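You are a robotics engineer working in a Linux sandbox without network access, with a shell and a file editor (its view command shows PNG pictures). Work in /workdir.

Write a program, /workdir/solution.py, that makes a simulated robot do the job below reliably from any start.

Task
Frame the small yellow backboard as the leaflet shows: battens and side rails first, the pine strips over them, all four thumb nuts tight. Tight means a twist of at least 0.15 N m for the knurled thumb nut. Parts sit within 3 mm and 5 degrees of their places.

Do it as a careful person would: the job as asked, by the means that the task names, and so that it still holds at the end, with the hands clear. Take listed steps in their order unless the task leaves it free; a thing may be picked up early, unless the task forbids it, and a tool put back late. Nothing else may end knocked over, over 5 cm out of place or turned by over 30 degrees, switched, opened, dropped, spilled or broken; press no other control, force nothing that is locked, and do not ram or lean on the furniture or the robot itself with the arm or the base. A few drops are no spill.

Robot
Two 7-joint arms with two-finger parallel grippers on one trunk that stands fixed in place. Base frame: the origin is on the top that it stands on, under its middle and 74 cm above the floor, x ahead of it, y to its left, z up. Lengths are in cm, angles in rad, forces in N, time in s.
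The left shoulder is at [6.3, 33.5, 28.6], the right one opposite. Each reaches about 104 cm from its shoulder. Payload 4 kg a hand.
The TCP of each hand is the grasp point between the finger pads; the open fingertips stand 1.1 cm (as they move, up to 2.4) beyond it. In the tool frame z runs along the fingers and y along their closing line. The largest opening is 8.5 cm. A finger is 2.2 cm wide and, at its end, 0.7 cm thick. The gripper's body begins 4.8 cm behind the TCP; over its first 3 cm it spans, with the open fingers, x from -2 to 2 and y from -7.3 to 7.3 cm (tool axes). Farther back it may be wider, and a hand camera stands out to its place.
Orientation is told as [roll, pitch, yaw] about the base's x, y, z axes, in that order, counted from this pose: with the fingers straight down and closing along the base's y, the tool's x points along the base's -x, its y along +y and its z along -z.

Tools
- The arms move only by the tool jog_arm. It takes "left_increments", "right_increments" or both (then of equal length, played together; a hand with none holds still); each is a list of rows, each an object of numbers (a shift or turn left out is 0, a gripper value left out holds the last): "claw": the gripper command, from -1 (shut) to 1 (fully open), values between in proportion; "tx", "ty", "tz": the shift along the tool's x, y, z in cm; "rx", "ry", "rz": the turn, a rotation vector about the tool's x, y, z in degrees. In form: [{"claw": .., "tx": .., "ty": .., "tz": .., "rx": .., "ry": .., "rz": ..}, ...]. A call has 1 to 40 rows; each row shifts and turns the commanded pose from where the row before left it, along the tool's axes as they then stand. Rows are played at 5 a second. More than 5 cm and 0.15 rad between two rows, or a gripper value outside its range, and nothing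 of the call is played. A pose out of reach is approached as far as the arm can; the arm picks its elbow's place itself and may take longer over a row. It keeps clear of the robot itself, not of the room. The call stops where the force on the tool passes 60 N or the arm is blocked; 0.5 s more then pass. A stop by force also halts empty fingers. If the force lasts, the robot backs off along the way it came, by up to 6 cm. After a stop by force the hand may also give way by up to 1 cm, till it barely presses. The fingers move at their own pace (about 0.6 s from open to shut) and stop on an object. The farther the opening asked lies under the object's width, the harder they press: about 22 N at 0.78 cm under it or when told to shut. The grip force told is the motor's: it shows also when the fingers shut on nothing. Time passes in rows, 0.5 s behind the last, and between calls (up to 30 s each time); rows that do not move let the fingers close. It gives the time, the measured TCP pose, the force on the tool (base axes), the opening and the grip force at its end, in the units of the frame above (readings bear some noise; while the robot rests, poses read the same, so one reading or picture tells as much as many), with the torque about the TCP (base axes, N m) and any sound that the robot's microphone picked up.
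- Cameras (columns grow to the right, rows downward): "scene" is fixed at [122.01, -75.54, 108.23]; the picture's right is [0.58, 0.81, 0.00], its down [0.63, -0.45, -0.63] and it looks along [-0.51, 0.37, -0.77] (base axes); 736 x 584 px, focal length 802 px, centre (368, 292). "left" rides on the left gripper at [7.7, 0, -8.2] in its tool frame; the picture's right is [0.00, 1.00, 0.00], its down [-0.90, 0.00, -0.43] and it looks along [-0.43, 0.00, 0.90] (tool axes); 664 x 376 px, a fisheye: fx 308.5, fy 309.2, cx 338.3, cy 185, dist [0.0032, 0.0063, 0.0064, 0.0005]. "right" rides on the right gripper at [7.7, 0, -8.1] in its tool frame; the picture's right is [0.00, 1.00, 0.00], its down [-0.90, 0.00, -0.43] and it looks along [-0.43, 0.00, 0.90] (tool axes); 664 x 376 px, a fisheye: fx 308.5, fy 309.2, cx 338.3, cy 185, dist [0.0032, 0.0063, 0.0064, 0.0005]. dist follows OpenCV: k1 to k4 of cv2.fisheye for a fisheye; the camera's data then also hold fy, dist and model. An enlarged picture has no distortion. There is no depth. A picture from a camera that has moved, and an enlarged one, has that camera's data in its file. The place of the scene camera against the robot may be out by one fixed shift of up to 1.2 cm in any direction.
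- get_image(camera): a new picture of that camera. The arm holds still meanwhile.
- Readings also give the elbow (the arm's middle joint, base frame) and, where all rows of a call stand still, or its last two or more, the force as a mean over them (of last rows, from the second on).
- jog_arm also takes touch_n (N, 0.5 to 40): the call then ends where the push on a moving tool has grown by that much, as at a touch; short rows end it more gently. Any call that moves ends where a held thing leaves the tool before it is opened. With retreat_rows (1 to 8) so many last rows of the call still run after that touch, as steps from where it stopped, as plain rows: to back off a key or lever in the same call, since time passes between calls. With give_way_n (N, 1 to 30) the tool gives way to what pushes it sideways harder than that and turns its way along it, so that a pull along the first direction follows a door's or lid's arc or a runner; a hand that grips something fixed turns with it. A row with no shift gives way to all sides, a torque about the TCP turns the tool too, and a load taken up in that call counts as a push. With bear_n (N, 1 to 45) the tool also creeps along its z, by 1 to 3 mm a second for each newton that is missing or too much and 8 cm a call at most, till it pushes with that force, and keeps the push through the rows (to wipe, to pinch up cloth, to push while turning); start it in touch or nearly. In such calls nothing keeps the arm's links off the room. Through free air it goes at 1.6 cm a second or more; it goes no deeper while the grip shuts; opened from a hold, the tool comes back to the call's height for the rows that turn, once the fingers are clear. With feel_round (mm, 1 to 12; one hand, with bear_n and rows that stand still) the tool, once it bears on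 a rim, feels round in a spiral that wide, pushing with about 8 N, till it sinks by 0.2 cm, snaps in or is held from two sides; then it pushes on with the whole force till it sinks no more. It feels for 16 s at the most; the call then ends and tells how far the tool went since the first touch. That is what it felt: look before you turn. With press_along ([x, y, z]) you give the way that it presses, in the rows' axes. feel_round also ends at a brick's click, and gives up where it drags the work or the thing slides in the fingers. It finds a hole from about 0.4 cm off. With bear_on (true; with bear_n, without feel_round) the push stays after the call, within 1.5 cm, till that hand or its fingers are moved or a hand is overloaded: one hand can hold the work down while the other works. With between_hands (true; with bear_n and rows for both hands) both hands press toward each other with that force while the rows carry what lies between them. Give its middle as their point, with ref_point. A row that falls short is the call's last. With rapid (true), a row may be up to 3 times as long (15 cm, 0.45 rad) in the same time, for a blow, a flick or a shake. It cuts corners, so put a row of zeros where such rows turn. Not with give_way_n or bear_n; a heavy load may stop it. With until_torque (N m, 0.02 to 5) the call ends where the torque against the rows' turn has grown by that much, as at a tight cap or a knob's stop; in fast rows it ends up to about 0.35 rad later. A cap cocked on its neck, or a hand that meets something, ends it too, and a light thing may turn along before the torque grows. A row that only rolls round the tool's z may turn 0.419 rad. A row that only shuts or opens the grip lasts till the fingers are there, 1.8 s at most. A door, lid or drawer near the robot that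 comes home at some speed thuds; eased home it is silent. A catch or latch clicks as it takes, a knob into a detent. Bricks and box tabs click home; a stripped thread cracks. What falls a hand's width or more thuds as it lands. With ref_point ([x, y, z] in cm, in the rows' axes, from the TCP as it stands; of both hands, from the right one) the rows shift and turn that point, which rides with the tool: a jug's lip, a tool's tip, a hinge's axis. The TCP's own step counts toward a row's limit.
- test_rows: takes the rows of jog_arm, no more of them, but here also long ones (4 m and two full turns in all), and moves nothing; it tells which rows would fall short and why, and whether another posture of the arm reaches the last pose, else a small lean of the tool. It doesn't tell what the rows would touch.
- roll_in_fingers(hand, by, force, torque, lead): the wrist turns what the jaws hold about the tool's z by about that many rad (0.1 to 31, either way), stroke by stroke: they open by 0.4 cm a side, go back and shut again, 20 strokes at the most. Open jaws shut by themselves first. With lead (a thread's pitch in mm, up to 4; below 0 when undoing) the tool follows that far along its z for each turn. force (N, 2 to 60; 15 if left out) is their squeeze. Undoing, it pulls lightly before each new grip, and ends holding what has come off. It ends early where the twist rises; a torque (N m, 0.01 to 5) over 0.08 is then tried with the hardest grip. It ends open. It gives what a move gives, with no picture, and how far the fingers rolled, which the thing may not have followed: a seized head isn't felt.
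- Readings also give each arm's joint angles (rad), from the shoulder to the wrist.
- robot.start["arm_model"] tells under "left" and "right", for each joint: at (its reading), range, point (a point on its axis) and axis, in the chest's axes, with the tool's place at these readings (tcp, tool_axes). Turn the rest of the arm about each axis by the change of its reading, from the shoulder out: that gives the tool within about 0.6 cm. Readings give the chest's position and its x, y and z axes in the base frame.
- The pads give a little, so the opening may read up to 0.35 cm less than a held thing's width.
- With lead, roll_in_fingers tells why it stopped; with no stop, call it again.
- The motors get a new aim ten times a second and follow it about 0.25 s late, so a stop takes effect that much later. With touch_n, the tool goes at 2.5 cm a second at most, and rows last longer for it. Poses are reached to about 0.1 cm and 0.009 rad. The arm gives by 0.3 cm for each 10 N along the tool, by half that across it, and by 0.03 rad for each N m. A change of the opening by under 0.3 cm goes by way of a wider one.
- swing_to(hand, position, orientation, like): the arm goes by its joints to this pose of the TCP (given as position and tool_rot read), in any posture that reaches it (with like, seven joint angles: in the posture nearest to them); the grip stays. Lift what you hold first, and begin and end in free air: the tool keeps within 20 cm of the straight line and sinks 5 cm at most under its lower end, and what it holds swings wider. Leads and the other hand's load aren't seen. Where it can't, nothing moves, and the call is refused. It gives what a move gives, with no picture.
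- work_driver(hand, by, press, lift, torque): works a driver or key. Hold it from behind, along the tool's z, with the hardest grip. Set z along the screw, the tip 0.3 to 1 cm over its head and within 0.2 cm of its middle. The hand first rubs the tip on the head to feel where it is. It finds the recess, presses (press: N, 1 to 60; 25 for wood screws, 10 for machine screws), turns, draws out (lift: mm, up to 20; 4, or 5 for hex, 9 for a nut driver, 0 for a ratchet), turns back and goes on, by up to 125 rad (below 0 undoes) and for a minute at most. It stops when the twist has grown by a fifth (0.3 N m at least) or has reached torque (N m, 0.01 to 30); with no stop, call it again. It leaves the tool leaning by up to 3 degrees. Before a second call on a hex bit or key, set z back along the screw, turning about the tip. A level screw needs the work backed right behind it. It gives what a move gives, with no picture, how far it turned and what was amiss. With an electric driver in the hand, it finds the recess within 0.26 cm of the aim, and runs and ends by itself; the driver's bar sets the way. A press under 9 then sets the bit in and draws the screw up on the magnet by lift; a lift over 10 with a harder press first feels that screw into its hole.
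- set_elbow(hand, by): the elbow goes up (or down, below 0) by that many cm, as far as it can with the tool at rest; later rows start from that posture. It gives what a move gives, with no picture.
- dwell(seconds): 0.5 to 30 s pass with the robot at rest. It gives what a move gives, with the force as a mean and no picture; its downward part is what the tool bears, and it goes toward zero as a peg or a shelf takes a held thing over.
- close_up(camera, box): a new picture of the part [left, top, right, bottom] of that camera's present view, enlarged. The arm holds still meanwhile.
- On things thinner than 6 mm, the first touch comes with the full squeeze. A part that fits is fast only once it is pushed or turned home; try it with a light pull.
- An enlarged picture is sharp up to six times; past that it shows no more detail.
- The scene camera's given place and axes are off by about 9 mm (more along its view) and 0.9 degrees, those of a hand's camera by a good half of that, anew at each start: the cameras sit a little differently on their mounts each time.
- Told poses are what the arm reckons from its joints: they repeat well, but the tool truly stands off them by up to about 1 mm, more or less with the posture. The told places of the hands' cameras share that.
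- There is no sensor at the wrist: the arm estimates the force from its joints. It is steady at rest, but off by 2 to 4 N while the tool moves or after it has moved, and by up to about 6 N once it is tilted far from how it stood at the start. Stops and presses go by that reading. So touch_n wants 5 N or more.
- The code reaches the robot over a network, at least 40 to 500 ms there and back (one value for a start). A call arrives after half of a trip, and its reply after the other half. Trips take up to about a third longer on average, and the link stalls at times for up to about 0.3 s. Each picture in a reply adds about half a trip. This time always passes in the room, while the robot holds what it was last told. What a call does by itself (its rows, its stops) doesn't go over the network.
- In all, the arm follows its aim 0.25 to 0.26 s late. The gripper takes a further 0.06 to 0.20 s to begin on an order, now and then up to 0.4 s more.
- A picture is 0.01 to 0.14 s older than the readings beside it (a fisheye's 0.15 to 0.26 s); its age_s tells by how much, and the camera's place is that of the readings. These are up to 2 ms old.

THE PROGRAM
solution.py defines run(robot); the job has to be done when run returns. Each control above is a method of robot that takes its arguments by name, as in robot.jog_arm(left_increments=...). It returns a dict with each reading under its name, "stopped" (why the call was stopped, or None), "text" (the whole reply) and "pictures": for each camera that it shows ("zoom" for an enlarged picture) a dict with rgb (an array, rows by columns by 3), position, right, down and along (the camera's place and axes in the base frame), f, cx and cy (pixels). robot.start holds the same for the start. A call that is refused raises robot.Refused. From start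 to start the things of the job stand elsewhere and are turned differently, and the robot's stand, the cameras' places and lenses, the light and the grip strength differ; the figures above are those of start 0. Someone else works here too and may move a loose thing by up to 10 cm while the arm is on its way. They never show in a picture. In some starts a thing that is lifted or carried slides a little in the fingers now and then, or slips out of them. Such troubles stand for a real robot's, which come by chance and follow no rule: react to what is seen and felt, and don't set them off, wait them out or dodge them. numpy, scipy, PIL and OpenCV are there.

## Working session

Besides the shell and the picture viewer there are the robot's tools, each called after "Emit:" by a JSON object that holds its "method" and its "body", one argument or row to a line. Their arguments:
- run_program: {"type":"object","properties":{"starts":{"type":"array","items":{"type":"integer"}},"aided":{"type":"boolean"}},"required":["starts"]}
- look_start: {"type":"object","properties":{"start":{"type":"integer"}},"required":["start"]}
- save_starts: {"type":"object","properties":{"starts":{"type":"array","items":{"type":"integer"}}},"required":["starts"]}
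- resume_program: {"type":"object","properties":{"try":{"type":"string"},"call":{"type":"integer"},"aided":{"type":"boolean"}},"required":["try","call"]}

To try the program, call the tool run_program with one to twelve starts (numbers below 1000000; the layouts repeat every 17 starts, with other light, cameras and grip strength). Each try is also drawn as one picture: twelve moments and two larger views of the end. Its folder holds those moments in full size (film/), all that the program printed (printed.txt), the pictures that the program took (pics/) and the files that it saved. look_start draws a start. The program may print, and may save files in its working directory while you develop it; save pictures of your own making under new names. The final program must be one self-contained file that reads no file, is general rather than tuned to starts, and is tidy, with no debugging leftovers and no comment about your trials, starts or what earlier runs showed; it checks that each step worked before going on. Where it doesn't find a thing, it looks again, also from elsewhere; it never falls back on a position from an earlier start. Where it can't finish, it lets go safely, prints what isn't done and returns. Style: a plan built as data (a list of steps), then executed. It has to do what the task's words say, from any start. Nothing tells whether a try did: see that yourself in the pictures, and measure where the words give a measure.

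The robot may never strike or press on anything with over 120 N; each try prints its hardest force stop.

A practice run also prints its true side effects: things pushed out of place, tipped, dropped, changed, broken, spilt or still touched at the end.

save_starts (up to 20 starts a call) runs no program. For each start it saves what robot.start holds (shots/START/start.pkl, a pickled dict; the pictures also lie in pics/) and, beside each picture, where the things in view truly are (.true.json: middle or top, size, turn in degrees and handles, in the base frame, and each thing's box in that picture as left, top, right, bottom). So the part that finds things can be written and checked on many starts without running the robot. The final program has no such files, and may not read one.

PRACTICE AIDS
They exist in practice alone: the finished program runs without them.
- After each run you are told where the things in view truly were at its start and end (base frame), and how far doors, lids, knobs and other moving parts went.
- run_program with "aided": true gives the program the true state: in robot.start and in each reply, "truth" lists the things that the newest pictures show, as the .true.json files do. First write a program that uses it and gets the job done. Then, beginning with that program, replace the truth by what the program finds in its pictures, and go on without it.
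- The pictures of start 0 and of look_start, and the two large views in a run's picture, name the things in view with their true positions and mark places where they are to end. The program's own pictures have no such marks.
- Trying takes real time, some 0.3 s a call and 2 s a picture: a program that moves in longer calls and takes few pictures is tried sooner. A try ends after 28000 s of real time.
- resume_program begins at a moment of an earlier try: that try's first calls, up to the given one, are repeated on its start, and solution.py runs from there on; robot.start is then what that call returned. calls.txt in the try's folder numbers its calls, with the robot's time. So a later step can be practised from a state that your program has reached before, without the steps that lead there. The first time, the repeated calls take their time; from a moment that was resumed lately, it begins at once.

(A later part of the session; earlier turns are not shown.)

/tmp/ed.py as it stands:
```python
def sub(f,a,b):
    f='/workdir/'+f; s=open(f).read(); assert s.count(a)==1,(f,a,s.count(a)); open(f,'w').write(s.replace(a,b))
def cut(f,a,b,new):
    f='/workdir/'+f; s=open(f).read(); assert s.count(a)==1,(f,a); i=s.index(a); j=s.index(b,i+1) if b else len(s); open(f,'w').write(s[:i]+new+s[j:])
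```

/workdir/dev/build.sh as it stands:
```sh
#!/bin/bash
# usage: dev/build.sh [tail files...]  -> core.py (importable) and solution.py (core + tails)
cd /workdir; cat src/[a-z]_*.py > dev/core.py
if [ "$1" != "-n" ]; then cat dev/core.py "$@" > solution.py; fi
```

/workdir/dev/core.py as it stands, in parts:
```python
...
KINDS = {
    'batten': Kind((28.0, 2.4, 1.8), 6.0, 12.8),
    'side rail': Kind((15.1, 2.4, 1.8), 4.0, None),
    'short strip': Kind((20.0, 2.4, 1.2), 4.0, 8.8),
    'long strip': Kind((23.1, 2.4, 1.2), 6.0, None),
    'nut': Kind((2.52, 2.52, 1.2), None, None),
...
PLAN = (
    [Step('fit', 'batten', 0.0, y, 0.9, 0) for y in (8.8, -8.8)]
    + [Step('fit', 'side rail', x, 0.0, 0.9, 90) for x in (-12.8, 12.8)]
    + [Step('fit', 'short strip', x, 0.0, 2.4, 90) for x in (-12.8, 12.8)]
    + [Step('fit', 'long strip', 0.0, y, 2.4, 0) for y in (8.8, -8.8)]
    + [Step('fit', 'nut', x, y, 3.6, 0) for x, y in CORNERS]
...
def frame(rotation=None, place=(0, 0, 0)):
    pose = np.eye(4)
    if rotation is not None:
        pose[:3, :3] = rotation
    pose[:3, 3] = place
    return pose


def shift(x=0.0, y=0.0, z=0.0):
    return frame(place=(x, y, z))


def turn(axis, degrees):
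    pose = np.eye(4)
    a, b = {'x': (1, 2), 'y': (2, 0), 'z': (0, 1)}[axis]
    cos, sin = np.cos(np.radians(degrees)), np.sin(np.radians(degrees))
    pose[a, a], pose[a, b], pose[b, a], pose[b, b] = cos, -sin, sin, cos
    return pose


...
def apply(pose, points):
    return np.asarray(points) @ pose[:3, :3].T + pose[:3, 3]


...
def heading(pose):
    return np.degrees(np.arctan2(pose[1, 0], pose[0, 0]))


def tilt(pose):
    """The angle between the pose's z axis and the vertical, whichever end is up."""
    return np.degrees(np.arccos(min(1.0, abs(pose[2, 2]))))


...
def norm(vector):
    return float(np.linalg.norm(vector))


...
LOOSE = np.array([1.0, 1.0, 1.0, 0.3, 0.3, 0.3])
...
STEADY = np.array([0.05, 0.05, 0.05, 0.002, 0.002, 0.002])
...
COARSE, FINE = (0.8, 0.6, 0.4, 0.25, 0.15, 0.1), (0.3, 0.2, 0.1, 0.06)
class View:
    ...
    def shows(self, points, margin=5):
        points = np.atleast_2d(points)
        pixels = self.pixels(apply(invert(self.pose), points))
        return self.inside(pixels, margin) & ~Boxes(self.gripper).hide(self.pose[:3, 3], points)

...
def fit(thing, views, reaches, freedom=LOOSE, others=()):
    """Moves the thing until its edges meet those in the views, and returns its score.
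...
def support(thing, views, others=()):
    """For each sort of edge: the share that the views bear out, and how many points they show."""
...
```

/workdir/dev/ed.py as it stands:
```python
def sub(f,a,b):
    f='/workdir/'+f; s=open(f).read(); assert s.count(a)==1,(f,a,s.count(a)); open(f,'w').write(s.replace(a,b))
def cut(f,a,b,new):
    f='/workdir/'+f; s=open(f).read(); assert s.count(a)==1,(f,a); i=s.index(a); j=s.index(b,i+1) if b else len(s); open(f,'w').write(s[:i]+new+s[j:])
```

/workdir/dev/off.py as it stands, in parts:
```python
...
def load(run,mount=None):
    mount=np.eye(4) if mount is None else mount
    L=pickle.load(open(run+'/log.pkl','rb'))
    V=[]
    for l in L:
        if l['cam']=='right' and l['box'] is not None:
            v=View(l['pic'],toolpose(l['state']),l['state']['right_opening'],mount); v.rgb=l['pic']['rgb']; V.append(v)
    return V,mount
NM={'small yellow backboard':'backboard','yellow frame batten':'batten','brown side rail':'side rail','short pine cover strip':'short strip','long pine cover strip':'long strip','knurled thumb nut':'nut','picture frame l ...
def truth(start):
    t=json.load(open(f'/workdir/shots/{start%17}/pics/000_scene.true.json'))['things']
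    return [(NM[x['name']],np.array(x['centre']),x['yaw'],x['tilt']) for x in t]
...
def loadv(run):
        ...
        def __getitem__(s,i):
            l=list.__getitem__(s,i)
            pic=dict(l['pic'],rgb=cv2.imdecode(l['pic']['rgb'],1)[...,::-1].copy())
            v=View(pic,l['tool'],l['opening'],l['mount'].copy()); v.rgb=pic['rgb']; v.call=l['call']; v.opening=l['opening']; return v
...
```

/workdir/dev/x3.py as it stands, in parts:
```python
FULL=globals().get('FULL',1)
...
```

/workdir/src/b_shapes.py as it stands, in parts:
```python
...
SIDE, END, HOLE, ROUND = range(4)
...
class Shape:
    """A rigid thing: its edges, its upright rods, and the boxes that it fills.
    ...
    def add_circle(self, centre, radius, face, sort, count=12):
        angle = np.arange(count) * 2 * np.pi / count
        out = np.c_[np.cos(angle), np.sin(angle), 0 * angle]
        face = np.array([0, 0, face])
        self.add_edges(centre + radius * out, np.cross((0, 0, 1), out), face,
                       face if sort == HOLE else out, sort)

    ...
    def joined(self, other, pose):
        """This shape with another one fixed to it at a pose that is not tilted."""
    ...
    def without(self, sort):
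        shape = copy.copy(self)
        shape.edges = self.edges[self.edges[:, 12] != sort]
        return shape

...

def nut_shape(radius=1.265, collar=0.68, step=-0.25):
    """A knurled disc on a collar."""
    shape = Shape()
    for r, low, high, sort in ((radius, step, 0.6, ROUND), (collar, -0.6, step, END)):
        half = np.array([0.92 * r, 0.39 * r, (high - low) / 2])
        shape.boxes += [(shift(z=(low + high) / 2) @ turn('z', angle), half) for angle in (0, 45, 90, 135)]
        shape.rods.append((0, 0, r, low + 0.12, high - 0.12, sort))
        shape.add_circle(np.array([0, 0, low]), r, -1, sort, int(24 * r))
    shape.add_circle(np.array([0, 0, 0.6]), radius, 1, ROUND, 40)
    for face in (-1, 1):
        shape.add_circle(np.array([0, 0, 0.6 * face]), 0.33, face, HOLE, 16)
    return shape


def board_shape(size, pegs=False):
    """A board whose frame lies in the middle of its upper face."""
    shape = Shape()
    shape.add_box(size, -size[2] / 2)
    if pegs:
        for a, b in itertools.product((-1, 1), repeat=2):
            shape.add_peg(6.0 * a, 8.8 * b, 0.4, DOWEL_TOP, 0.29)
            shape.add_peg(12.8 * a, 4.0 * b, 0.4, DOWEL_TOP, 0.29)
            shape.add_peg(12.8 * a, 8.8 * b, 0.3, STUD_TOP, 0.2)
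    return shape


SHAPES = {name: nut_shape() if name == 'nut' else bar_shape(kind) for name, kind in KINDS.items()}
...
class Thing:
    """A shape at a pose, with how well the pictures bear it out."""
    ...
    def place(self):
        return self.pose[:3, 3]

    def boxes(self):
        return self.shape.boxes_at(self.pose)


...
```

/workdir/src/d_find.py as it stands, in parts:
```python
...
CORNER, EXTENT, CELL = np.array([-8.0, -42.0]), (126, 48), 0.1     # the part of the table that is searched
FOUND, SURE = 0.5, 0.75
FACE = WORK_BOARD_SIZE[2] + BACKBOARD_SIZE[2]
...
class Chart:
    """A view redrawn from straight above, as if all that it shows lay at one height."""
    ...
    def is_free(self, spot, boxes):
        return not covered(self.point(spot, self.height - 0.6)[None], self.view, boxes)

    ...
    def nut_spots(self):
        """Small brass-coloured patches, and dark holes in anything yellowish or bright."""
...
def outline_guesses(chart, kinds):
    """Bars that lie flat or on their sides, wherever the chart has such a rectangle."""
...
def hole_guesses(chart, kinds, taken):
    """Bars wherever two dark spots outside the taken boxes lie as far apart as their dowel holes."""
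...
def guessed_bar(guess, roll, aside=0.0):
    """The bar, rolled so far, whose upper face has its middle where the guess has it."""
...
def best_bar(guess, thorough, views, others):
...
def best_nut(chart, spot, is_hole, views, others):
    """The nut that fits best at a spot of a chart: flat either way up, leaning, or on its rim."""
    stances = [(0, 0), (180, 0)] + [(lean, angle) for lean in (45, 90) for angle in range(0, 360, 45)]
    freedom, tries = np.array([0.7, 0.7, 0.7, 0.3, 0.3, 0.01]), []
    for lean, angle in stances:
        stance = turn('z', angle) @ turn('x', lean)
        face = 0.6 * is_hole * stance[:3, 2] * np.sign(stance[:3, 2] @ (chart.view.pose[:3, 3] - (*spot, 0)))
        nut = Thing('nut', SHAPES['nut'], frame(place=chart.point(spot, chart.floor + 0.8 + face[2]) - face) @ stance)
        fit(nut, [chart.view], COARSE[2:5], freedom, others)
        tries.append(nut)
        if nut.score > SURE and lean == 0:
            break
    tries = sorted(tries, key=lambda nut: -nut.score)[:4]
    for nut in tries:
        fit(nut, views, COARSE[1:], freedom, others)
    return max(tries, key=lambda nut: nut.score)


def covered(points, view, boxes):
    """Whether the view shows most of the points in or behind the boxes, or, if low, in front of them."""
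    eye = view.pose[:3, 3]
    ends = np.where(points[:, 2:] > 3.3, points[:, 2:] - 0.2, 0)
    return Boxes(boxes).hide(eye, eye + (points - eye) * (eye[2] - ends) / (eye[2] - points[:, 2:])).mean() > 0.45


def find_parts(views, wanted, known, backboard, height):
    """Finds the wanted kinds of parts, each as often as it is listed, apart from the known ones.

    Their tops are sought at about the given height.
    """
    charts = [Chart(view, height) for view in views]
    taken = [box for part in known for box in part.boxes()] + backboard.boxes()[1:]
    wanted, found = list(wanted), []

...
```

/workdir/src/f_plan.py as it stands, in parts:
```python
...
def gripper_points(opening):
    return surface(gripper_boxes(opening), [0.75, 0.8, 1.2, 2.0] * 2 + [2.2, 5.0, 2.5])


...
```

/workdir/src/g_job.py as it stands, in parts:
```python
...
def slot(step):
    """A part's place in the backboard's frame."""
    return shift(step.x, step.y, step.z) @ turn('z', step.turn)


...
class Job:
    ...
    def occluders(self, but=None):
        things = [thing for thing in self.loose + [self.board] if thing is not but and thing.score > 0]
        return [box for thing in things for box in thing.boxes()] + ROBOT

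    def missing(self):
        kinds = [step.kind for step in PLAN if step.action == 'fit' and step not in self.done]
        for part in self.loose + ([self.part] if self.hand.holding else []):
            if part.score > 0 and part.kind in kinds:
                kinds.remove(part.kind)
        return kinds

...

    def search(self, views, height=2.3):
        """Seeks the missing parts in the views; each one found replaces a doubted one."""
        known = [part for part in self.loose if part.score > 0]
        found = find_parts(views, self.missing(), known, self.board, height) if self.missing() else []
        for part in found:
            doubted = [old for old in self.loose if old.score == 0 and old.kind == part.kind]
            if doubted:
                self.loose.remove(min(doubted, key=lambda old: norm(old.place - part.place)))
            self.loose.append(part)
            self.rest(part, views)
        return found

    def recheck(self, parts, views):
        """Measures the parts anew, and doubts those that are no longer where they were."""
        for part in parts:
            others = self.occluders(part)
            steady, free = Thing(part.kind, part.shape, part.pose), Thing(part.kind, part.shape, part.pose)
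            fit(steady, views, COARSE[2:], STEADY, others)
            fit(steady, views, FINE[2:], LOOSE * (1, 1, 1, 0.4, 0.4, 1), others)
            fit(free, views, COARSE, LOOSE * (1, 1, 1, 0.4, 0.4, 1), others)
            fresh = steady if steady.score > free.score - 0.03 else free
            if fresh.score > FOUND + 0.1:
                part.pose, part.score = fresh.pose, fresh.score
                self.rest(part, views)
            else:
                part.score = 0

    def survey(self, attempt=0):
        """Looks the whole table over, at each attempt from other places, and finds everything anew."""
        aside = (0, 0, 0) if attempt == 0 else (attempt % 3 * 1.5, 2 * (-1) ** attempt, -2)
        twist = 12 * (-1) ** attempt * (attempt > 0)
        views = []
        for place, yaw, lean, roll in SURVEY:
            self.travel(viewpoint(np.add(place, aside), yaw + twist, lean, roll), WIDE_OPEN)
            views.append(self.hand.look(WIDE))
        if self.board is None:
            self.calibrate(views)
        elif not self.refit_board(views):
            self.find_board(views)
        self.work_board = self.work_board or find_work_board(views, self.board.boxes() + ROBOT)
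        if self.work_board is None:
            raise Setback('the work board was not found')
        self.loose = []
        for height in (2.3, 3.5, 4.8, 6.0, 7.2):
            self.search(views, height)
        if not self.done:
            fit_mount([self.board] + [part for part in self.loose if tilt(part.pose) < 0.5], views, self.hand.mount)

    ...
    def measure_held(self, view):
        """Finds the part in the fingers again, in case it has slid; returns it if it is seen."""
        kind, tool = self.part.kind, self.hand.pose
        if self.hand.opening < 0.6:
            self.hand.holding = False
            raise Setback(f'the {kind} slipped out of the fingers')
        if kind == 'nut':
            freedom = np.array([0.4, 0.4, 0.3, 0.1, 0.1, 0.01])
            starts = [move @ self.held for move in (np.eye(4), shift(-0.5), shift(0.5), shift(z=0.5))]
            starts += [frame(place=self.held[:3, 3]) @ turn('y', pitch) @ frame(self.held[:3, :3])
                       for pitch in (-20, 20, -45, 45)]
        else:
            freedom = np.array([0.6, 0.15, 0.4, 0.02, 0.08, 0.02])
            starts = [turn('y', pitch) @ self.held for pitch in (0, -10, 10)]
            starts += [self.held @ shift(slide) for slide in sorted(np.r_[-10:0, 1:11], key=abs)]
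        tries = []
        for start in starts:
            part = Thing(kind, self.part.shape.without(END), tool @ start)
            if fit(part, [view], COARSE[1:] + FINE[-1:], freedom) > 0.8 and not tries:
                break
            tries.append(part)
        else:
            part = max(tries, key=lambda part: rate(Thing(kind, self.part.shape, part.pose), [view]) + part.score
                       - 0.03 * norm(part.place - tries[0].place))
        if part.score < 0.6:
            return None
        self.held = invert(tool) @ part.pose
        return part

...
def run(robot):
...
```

View /workdir/dev/m0.png

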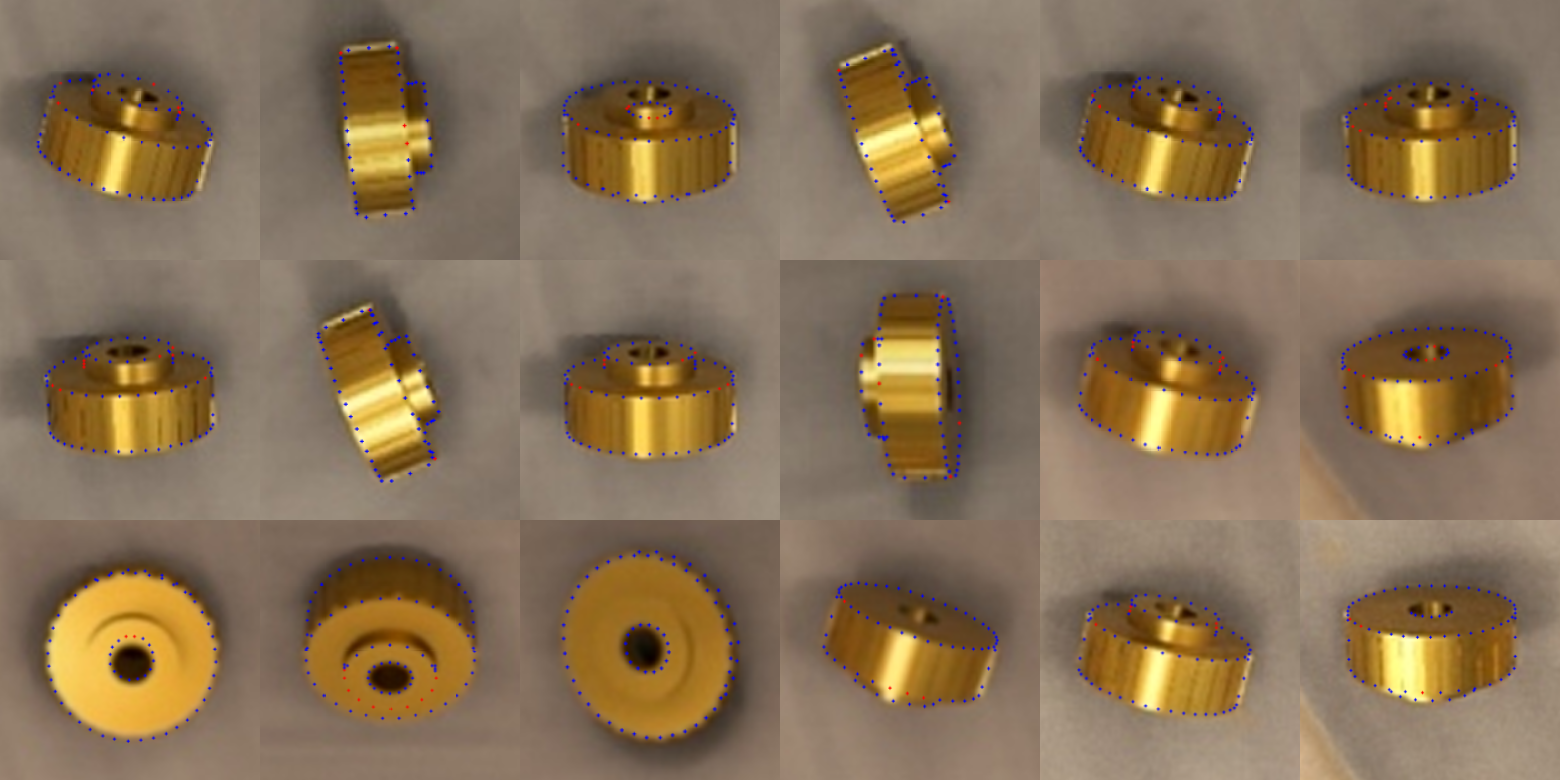

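```bash
cd /workdir/dev; cat > e.py <<'EOF'
from ed import *
cut('src/b_shapes.py',"def nut_shape(","def board_shape",'''def nut_shape(radius=1.265, collar=0.68, step=-0.25, hole=0.33):
    """A knurled disc on a collar; the collar's edges show only where its wall does."""
    shape = Shape()
    for r, low, high, sort in ((radius, step, 0.6, ROUND), (collar, -0.6, step, END)):
        half = np.array([0.92 * r, 0.39 * r, (high - low) / 2])
        shape.boxes += [(shift(z=(low + high) / 2) @ turn('z', angle), half) for angle in (0, 45, 90, 135)]
        shape.rods.append((0, 0, r, low + 0.12, high - 0.12, sort))
        for z, face in ((low, -1), (high, 1)):
            shape.add_circle(np.array([0, 0, z]), r, face * (sort == ROUND), sort, int(30 * r))
    for face in (-1, 1):
        shape.add_circle(np.array([0, 0, 0.6 * face]), hole, face, HOLE, 16)
    return shape


''')
EOF
python3 e.py; ./build.sh -n; cat > v3.py <<'EOF'
from off import *
cases=[('015_start1',(58.6,-29.2,2.1),60,270,[[9],[10],[11],[12],[9,10],[11,12]]),('015_start1',(58.6,-29.1,2.1),78,270,[[17],[18],[19,20],[21,22,23,24,25,26,27]]),('015_start17',(60,-30.6,2.1),60,270,[[9,10],[11,12]]),('015_start17',(60,-30.5,1.5),0,180,[[14],[22],list(range(15,22))]),('015_start17',(59.1,-29.9,2.1),57,90,[[24,25]]),('015_start6',(55.5,-30.5,2.1),62,270,[[9,10],[11,12]]),('015_start1',(57.8,-28.1,1.5),0,0,[[7],list(range(7))]),('015_start6',(54.8,-32.1,1.5),0,0,[[7],list(range(7))]),('015_start17',(58.9,-35.2,0.6),0,0,[[7],list(range(7))]),('015_start1',(57,-30.6,1.8),-18,38,[[37]])]
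D=[]
for r,p,yaw,T,sets in cases:
    V=loadv(r)
    for idx in sets: D.append((r,idx,[V[i] for i in idx],frame(place=p)@turn('z',yaw)@turn('x',T)))
def ev(sh,verbose=0):
    S=[]
    for r,idx,vs,pose in D:
        out=[]
        for f in (0,180)[:1+verbose]:
            t=Thing('nut',sh,pose@turn('x',f)); fit(t,vs,COARSE[1:],np.array([.3,.3,.3,.2,.2,.01])); s,n=support(t,vs); out.append(f'{t.score:.2f} {np.round(s[1:],2)} {n[1:]} d{np.round(t.place-pose[:3,3],2)} T{tilt(t.pose):.0f}')
            if not f: S.append(t.score)
        if verbose: print(r[9:],idx[:2],' | '.join(out))
    return np.mean(S)
if __name__=='__main__':
  base=dict(radius=1.265, collar=0.68, step=-0.25, hole=0.33)
  for k,vals in dict(collar=(.58,.62,.65,.68,.71),step=(-.15,-.18,-.21,-.25,-.28),hole=(.28,.3,.33),radius=(1.23,1.25,1.265,1.28)).items():
    sc=[ev(nut_shape(**dict(base,**{k:v}))) for v in vals]; print(k,vals,np.round(sc,3)); base[k]=vals[np.argmax(sc)]
  ev(nut_shape(**base),1)
EOF
python3 v3.py
```

```text
collar (0.58, 0.62, 0.65, 0.68, 0.71) [0.709 0.733 0.742 0.742 0.736]
step (-0.15, -0.18, -0.21, -0.25, -0.28) [0.672 0.7   0.728 0.742 0.747]
hole (0.28, 0.3, 0.33) [0.751 0.756 0.747]
radius (1.23, 1.25, 1.265, 1.28) [0.779 0.766 0.756 0.749]
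1 [9] 0.78 [0.68 0.   0.84] [26.  0. 54.] d[-0.01  0.03  0.01] T90 | 0.68 [0.7  0.54 0.75] [10. 16. 60.] d[-0.19  0.16  0.07] T86
1 [10] 0.86 [0.84 0.   0.83] [24.  0. 38.] d[-0.02 -0.02 -0.09] T90 | 0.56 [0.4  0.   0.73] [15.  0. 54.] d[-0.17  0.09 -0.01] T83
1 [11] 0.71 [0.55 0.   0.86] [24.  0. 53.] d[-0.02  0.01  0.04] T90 | 0.66 [0.66 0.52 0.78] [ 9. 16. 59.] d[-0.23  0.14  0.13] T89
1 [12] 0.85 [0.9  0.   0.78] [24.  0. 54.] d[-0.12  0.02 -0.1 ] T87 | 0.55 [0.38 0.   0.74] [13.  0. 55.] d[-0.23  0.14  0.03] T85
1 [9, 10] 0.80 [0.74 0.   0.83] [50.  0. 92.] d[-0.    0.02  0.05] T90 | 0.55 [0.4  0.51 0.72] [ 26.  16. 114.] d[-0.2   0.16  0.04] T86
1 [11, 12] 0.77 [0.7  0.   0.81] [ 48.   0. 101.] d[-0.07  0.03 -0.1 ] T90 | 0.57 [0.5  0.46 0.74] [ 23.  16. 113.] d[-0.23  0.15 -0.  ] T85
1 [17] 0.76 [0.66 0.   0.83] [24.  0. 53.] d[ 0.04 -0.01  0.08] T90 | 0.62 [0.59 0.46 0.8 ] [ 9. 16. 59.] d[-0.2   0.06  0.11] T88
1 [18] 0.87 [0.86 0.   0.84] [24.  0. 48.] d[-0.06 -0.01 -0.03] T87 | 0.53 [0.5  0.   0.51] [20.  0. 54.] d[-0.16  0.02  0.02] T90
1 [19, 20] 0.82 [0.78 0.   0.81] [ 48.   0. 101.] d[-0.04 -0.   -0.  ] T89 | 0.58 [0.55 0.46 0.68] [ 23.  16. 113.] d[-0.17  0.07  0.16] T85
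1 [21, 22] 0.77 [0.75 0.   0.75] [ 48.   0. 150.] d[ 0.   -0.03 -0.04] T90 | 0.58 [0.46 0.   0.68] [ 62.   0. 141.] d[-0.21 -0.    0.01] T84
17 [9, 10] 0.73 [0.63 0.   0.79] [ 50.   0. 107.] d[ 0.01 -0.01 -0.16] T89 | 0.56 [0.45 0.52 0.68] [ 25.  16. 113.] d[-0.17  0.12 -0.1 ] T86
17 [11, 12] 0.77 [0.7  0.82 0.73] [ 29.  16. 111.] d[ 0.01 -0.04 -0.01] T89 | 0.50 [0.34 0.45 0.73] [48. 16. 99.] d[-0.26  0.12 -0.03] T89
17 [14] 0.87 [0.83 0.9  0.83] [16. 16. 49.] d[-0.07 -0.02  0.08] T9 | 0.73 [0.   0.54 0.92] [ 0. 16. 38.] d[-0.06 -0.02  0.04] T14
17 [22] 0.91 [0.82 0.98 0.87] [24. 16. 59.] d[-0.01 -0.09  0.05] T0 | 0.23 [0.   0.05 0.68] [ 0. 16. 59.] d[-0.01 -0.21 -0.11] T6
17 [15, 16] 0.83 [0.7  0.91 0.84] [ 56.  48. 158.] d[-0.01 -0.07 -0.04] T3 | 0.74 [0.   0.6  0.86] [  0.  48. 157.] d[ 0.01 -0.07 -0.3 ] T6
17 [24, 25] 0.78 [0.76 0.   0.76] [33.  0. 95.] d[-0.01  0.04  0.01] T90 | 0.56 [0.38 0.   0.75] [48.  0. 89.] d[ 0.27 -0.12  0.03] T90
6 [9, 10] 0.79 [0.69 0.   0.86] [50.  0. 91.] d[ 0.    0.04 -0.13] T90 | 0.60 [0.45 0.64 0.67] [ 25.  16. 114.] d[-0.19  0.15 -0.11] T85
6 [11, 12] 0.79 [0.76 0.78 0.76] [ 24.  16. 113.] d[-0.01  0.04 -0.04] T90 | 0.54 [0.36 0.   0.75] [ 48.   0. 101.] d[-0.28  0.17 -0.06] T90
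1 [7] 0.93 [0.   0.97 0.86] [ 0. 16. 58.] d[-0.04 -0.1   0.05] T1 | 0.33 [0.14 0.25 0.85] [24. 16. 58.] d[-0.07  0.02  0.22] T0
1 [0, 1] 0.64 [0.   0.58 0.65] [  0.  48. 159.] d[-0.08 -0.06  0.37] T3 | 0.36 [0.1  0.57 0.62] [ 58.  48. 157.] d[-0.08 -0.07  0.44] T3
6 [7] 0.93 [0.   0.96 0.85] [ 0. 16. 58.] d[-0.   -0.01  0.07] T1 | 0.38 [0.14 0.36 0.87] [24. 16. 58.] d[-0.05  0.13  0.22] T1
6 [0, 1] 0.25 [0.   0.14 0.36] [  0.  48. 160.] d[ 0.04 -0.13 -0.19] T4 | 0.26 [0.25 0.13 0.38] [ 62.  48. 159.] d[ 0.04 -0.13 -0.17] T5
17 [7] 0.92 [0.   0.97 0.84] [ 0. 16. 58.] d[ 0.09 -0.1   0.08] T2 | 0.28 [0.1  0.19 0.82] [24. 16. 58.] d[0.06 0.04 0.24] T3
17 [0, 1] 0.47 [0.   0.39 0.53] [  0.  48. 175.] d[ 0.22  0.11 -0.03] T10 | 0.41 [0.27 0.41 0.53] [ 63.  48. 175.] d[ 0.16  0.11 -0.03] T12
1 [37] 0.89 [0.   0.96 0.78] [ 0. 16. 59.] d[-0.   -0.09  0.11] T38 | 0.34 [0.2  0.27 0.58] [24. 16. 58.] d[ 0.   -0.15  0.14] T23
```

```bash
cd /workdir/dev; cat > e.py <<'EOF'
from ed import *
sub('src/b_shapes.py',"collar=0.68, step=-0.25, hole=0.33","collar=0.66, step=-0.26, hole=0.31")
sub('src/f_plan.py',"[0.75, 0.8, 1.2, 2.0] * 2 + [2.2, 5.0, 2.5]","[0.75, 0.8, 1.1, 1.3] * 2 + [1.4, 3.1, 1.8]")
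sub('src/d_find.py',"        if nut.score > SURE and lean == 0:\n","        if lean == 180 and max(nut.score for nut in tries) > SURE + 0.05:\n")
cut('src/d_find.py',"def find_parts(",None,'''def find_parts(views, wanted, known, backboard, heights):
    """Finds the wanted kinds of parts, each as often as it is listed, apart from the known ones.

    Their tops are sought at about the given heights.  Doubtful finds are taken last.
    """
    taken = [box for part in known for box in part.boxes()] + backboard.boxes()[1:]
    wanted, candidates, found = list(wanted), [], []

    def is_new(part, view):
        return part.kind in wanted and not covered(apply(part.pose, part.shape.core), view, taken)

    def is_plain(part):
        core = apply(part.pose, part.shape.core)
        return -0.2 < part.place[2] < 9 and np.any([view.shows(core) for view in views], axis=0).mean() > 0.6

    def consider(part, view, least):
        if part.score > least and is_new(part, view) and is_plain(part):
            wanted.remove(part.kind)
            found.append(part)
            taken.extend(part.boxes())
        else:
            candidates.append((part, view))

    def kinds():
        return sorted(set(wanted) - {'nut'})

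    def seek_bars(charts):
        guesses = [guess for chart in charts if kinds() for guess in outline_guesses(chart, kinds())]
        for thorough in (False, True):
            if thorough:
                guesses += [guess for chart in charts if kinds() for guess in hole_guesses(chart, kinds(), taken)]
            tried = 0
            for guess in sorted(guesses, key=lambda guess: -guess.score):
                if tried < 30 and is_new(guessed_bar(guess, guess.roll), guess.chart.view):
                    bar = best_bar(guess, thorough, views, taken)
                    tried += bar.score < SURE
                    consider(bar, guess.chart.view, SURE if thorough or tilt(bar.pose) < 30 else 1)

    def seek_nuts(charts):
        spots = [(is_hole, spot, chart) for chart in charts if 'nut' in wanted for is_hole, spot in chart.nut_spots()]
        for is_hole, spot, chart in sorted(spots, key=lambda entry: entry[0]):
            if 'nut' in wanted and chart.is_free(spot, taken):
                consider(best_nut(chart, spot, is_hole, views, taken), chart.view, SURE - 0.05)

    for height in heights:
        charts = [Chart(view, height) for view in views if wanted]
        seek_bars(charts)
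        seek_nuts(charts)
    for part, view in sorted(candidates, key=lambda pair: -pair[0].score):
        consider(part, view, FOUND)
    return found
''')
sub('src/g_job.py',"def search(self, views, height=2.3):","def search(self, views, heights=(2.3,)):")
sub('src/g_job.py',"find_parts(views, self.missing(), known, self.board, height) if self.missing() else []","find_parts(views, self.missing(), known, self.board, heights)")
sub('src/g_job.py',"""        for height in (2.3, 3.5, 4.8, 6.0, 7.2):
            self.search(views, height)
""","""        self.search(views, (2.3, 3.5, 4.8, 6.0, 7.2))
""")
cut('src/g_job.py',"            others = self.occluders(part)\n            steady","            if fresh.score > FOUND",'''            others, freedom = self.occluders(part), LOOSE * (1, 1, 1, 0.4, 0.4, 1)
            steady, *tries = (Thing(part.kind, part.shape, part.pose @ turn('x', roll))
                              for roll in ((0, 0, 180) if part.kind == 'nut' else (0, 0)))
            fit(steady, views, COARSE[2:], STEADY, others)
            fit(steady, views, FINE[2:], freedom, others)
            for free in tries:
                fit(free, views, COARSE, freedom, others)
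            fresh = max(steady, *tries, key=lambda thing: thing.score + 0.03 * (thing is steady))
''')
sub('src/g_job.py',"""            part = Thing(kind, self.part.shape.without(END), tool @ start)
""","""            part = Thing(kind, self.part.shape if kind == 'nut' else self.part.shape.without(END), tool @ start)
""")
EOF
python3 e.py; ./build.sh -n; cat > t1.py <<'EOF'
# offline surveys: t1.py run[:first pic] ...   (first survey calibrates; later ones use saved state)
from off import *
import glob,os,re
class FH:
    holding=False
    def __init__(s): s.mount=np.eye(4); s.q=[]
    def look(s,box): v=s.q.pop(0); v.mount=s.mount; return v
def mk():
    j=Job.__new__(Job); j.hand=FH(); j.board=j.work_board=None; j.loose=[]; j.done=[]; j.travel=lambda *a:None; return j
def D(p): return f'{p.kind}{np.round(p.place,2)} h{heading(p.pose):.0f} T{tilt(p.pose):.0f}{"U" if p.kind=="nut" and p.pose[2,2]<-.3 else ""} s{p.score:.2f}'
def cmp(j,T):
    known=j.loose+[Thing(st.kind,None,j.board.pose@slot(st)) for st in j.done]; out=[]
    for k,c,y,t in T:
        if k in KINDS and not any(p.kind==k and norm(p.place-c)<.45 and (k!='nut' or abs(np.degrees(np.arccos(np.clip(p.pose[2,2],-1,1)))-t)<15) for p in known): out.append(f' MISSED {k}{c} yaw{y} T{t}')
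    for p in j.loose:
        if not any(p.kind==k and norm(p.place-c)<.45 for k,c,_,_ in T): out.append(' GHOST '+D(p))
    return out
def tru(L):
    T=[]
    for l in L:
        t=l.get('truth') or []
        for x in (t['things'] if isinstance(t,dict) else t):
            if not any(k==NM[x['name']] and norm(c-x['centre'])<.3 for k,c,_,_ in T): T.append((NM[x['name']],np.array(x['centre']),x['yaw'],x['tilt']))
    return T
def surveys(run):
    pics=[];out=[];done=0
    for l in open(f'/workdir/runs/{run}/out.txt'):
        m=re.search(r'PIC (\d+)',l)
        if m: pics.append(int(m[1]))
        m=re.search(r'=== STEP (\d+)',l)
        if m: done=int(m[1])
        if l.startswith('SURVEY'): out.append((pics[-7],done))
    return out
def go(run,only=None):
    j=mk(); start=int(run.split('start')[1])
    if os.path.exists(f'/workdir/runs/{run}/views.pkl'): V=loadv(run); S=surveys(run)
    else:
        V=load('/workdir/runs/'+run)[0]; S=[(0,0)]
    for n,(i,done) in enumerate(S):
        if only is not None and n and i not in only: continue
        j.hand.q=[V[k] for k in range(i,i+7)]; t=time.time()
        if n:
            for st in PLAN[len(j.done):min(done,12)]: j.board.shape=j.board.shape.joined(SHAPES[st.kind],slot(st))
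            j.done=PLAN[:done]
        try: j.survey(n)
        except Setback as e: print(run,i,e); continue
        T=tru([list.__getitem__(V,k) for k in range(i,i+7)]) if type(V) is not list else []
        if not T and n==0: T=truth(start)
        print(run,i,f'done{done} {time.time()-t:.0f}s missing',j.missing(),'weak',[D(p) for p in j.loose if p.score<.72],*(cmp(j,T) if T else ['(no truth)']),flush=True)
    return j
if __name__=='__main__':
    for r in sys.argv[1:]: go(r)
EOF
ls ../runs | tr '\n' ' '; (python3 t1.py 015_start1 015_start17 015_start6 013_start53 013_start57 > /tmp/a.txt 2>&1 &) ; python3 t1.py 013_start58 013_start60 $(ls ../runs | grep 012_) ; sleep 20; cat /tmp/a.txt
```

```text
002_start6 003_start1 004_start1 005_start1 006_start1 007_start1 008_start1 009_start11 009_start15 009_start2 010_start17 010_start19 010_start20 010_start21 010_start22 010_start24 010_start26 010_start28 010_start29 010_start30 010_start31 010_start32 011_start35 011_start36 011_start40 011_start47 012_start53 012_start57 012_start58 012_start66 013_start53 013_start57 013_start58 013_start60 014_start51 014_start52 015_start1 015_start17 015_start6 tmp 013_start58 0 done0 97s missing [] weak ['nut[ 41.83 -34.06   1.27] h5 T89 s0.67']
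013_start58 14 done1 6s missing [] weak [] (no truth)
013_start58 28 done2 5s missing [] weak [] (no truth)
013_start58 52 done6 5s missing [] weak ['nut[ 41.82 -34.09   1.27] h6 T89 s0.70'] (no truth)
013_start58 66 done7 6s missing [] weak [] (no truth)
013_start58 102 done11 15s missing [] weak [] (no truth)
013_start60 0 done0 14s missing [] weak []
013_start60 33 done6 6s missing [] weak [] (no truth)
013_start60 42 done6 6s missing [] weak ['nut[ 46.78 -34.09   1.27] h4 T89 s0.71'] (no truth)
013_start60 50 done6 5s missing [] weak [] (no truth)
013_start60 59 done6 6s missing [] weak ['nut[ 46.78 -34.1    1.27] h4 T89 s0.71'] (no truth)
012_start53 0 done0 12s missing [] weak []
012_start58 0 done0 129s missing [] weak ['side rail[ 27.48 -16.96   1.79] h90 T0 s0.71', 'side rail[ 76.49 -17.02   1.87] h90 T0 s0.69', 'nut[ 41.9  -34.08   1.27] h7 T89 s0.53']
012_start66 0 done0 11s missing [] weak []
015_start1 0 done0 13s missing [] weak []
015_start1 21 done0 10s missing [] weak []  MISSED long strip[ 87.5 -17.    1.5] yaw90.0 T0  GHOST long strip[ 87.05 -17.25   2.07] h90 T3 s0.83
015_start1 28 done0 6s missing [] weak []
015_start17 0 done0 13s missing [] weak []
015_start17 15 done0 5s missing [] weak []
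015_start6 0 done0 38s missing [] weak ['nut[ 36.66 -35.56   0.56] h-2 T0 s0.70', 'side rail[ 76.59 -24.49   1.79] h82 T0 s0.69']
015_start6 13 done0 39s missing [] weak ['nut[ 55.56 -30.35   2.17] h-116 T89 s0.70']
015_start6 28 done0 21s missing [] weak []  MISSED nut[ 55.3 -29.8   2.1] yaw-170.0 T90  GHOST nut[ 55.27 -28.91   3.07] h-171 T88 s0.77
015_start6 35 done0 18s missing [] weak []  MISSED nut[ 55.3 -29.8   2.1] yaw-170.0 T90  GHOST nut[ 55.24 -28.91   3.09] h-170 T87 s0.77
013_start53 0 done0 13s missing [] weak []
013_start53 18 done2 7s missing [] weak [] (no truth)
013_start53 39 done5 5s missing [] weak [] (no truth)
013_start53 49 done5 5s missing [] weak [] (no truth)
013_start53 57 done5 6s missing [] weak ['nut[ 32.36 -35.34   0.79] h138 T21 s0.70'] (no truth)
013_start53 65 done5 7s missing [] weak [] (no truth)
013_start53 73 done5 5s missing [] weak [] (no truth)
013_start53 81 done5 6s missing [] weak [] (no truth)
013_start57 0 done0 14s missing [] weak []
```

```bash
cd /workdir/dev; cat > e.py <<'EOF'
from ed import *
sub('src/d_find.py','''        seek_bars(charts)
        seek_nuts(charts)
    for part, view in sorted(candidates, key=lambda pair: -pair[0].score):
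        consider(part, view, FOUND)
    return found
''','''        for seek in (seek_bars, seek_nuts):
            seek(charts)
            reconsider(LIKELY)
    reconsider(FOUND)
    return found
''')
sub('src/d_find.py','''        else:
            candidates.append((part, view))

''','''        elif (part, view) not in candidates:
            candidates.append((part, view))

    def reconsider(least):
        for part, view in sorted(candidates, key=lambda pair: -pair[0].score):
            if part not in found:
                consider(part, view, least)

''')
sub('src/d_find.py',"FOUND, SURE = 0.5, 0.75","FOUND, LIKELY, SURE = 0.5, 0.6, 0.75")
sub('src/d_find.py',"chart.view, SURE - 0.05)","chart.view, SURE)")
sub('src/g_job.py',"if fresh.score > FOUND + 0.1:","if fresh.score > LIKELY:")
EOF
python3 e.py; ./build.sh -n; python3 -c "
from off import *
for r in ('010_start17','011_start35'): print(r,[f for f in __import__('os').listdir('/workdir/runs/'+r) if 'pkl' in f][:3])
print(len(load('/workdir/runs/010_start17')[0]))"; (python3 t1.py $(ls ../runs | grep -E "010_start(1|2[0-4])") 012_start58 > /tmp/a.txt 2>&1 &) ; python3 t1.py $(ls ../runs | grep -E "010_start(2[5-9]|3)") 2>&1 | tail -20; sleep 20; cat /tmp/a.txt
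```

```text
010_start17 ['log.pkl']
011_start35 ['state231.pkl', 'state82.pkl', 'state108.pkl']
5
Traceback (most recent call last):
  File "/workdir/dev/t1.py", line 52, in <module>
    for r in sys.argv[1:]: go(r)
                           ~~^^^
  File "/workdir/dev/t1.py", line 41, in go
    j.hand.q=[V[k] for k in range(i,i+7)]; t=time.time()
              ~^^^
IndexError: list index out of range
Traceback (most recent call last):
  File "/workdir/dev/t1.py", line 52, in <module>
    for r in sys.argv[1:]: go(r)
                           ~~^^^
  File "/workdir/dev/t1.py", line 41, in go
    j.hand.q=[V[k] for k in range(i,i+7)]; t=time.time()
              ~^^^
IndexError: list index out of range
```

```bash
cd /workdir/dev; sed -i 's/j.hand.q=\[V\[k\] for k in range(i,i+7)\]; t=time.time()/j.hand.q=[V[k] for k in range(i,min(len(V),i+7))]; core.SURVEY=SURVEY[:len(j.hand.q)]; t=time.time()/' t1.py; (python3 t1.py $(ls ../runs | grep -E "010_start(1|2[0-4])") 012_start58 > /tmp/a.txt 2>&1 &) ; python3 t1.py $(ls ../runs | grep -E "010_start(2[5-9]|3)") 2>&1 | tail -20; sleep 20; cat /tmp/a.txt
```

```text
010_start26 0 done0 19s missing [] weak ['side rail[ 76.84 -23.1    1.86] h80 T1 s0.62', 'nut[ 27.68 -29.03   1.48] h1 T0 s0.70']
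010_start28 0 done0 21s missing [] weak ['side rail[ 76.57 -17.08   1.89] h-90 T0 s0.69']  MISSED side rail[ 27.5 -17.    1.8] yaw90.0 T0  MISSED nut[ 11.3 -18.    1.1] yaw180.0 T45  GHOST side rail[ 27.73 -17.19   2.61] h91 T6 s0.82  GHOST nut[ 12.61 -18.12   2.88] h-92 T45 s0.72
010_start29 0 done0 12s missing [] weak []
010_start30 0 done0 11s missing [] weak []
010_start31 0 done0 11s missing [] weak []
010_start32 0 done0 14s missing [] weak []
010_start17 0 done0 12s missing [] weak []
010_start19 0 done0 14s missing [] weak []
010_start20 0 done0 9s missing [] weak []
010_start21 0 done0 12s missing [] weak []
010_start22 0 done0 14s missing [] weak []
010_start24 0 done0 13s missing [] weak []
```

```bash
cd /workdir; echo "FULL=0" > dev/f0.py; dev/build.sh dev/trace.py dev/f0.py dev/x3.py; python3 -c "import solution"
```

```text
(no output)
```

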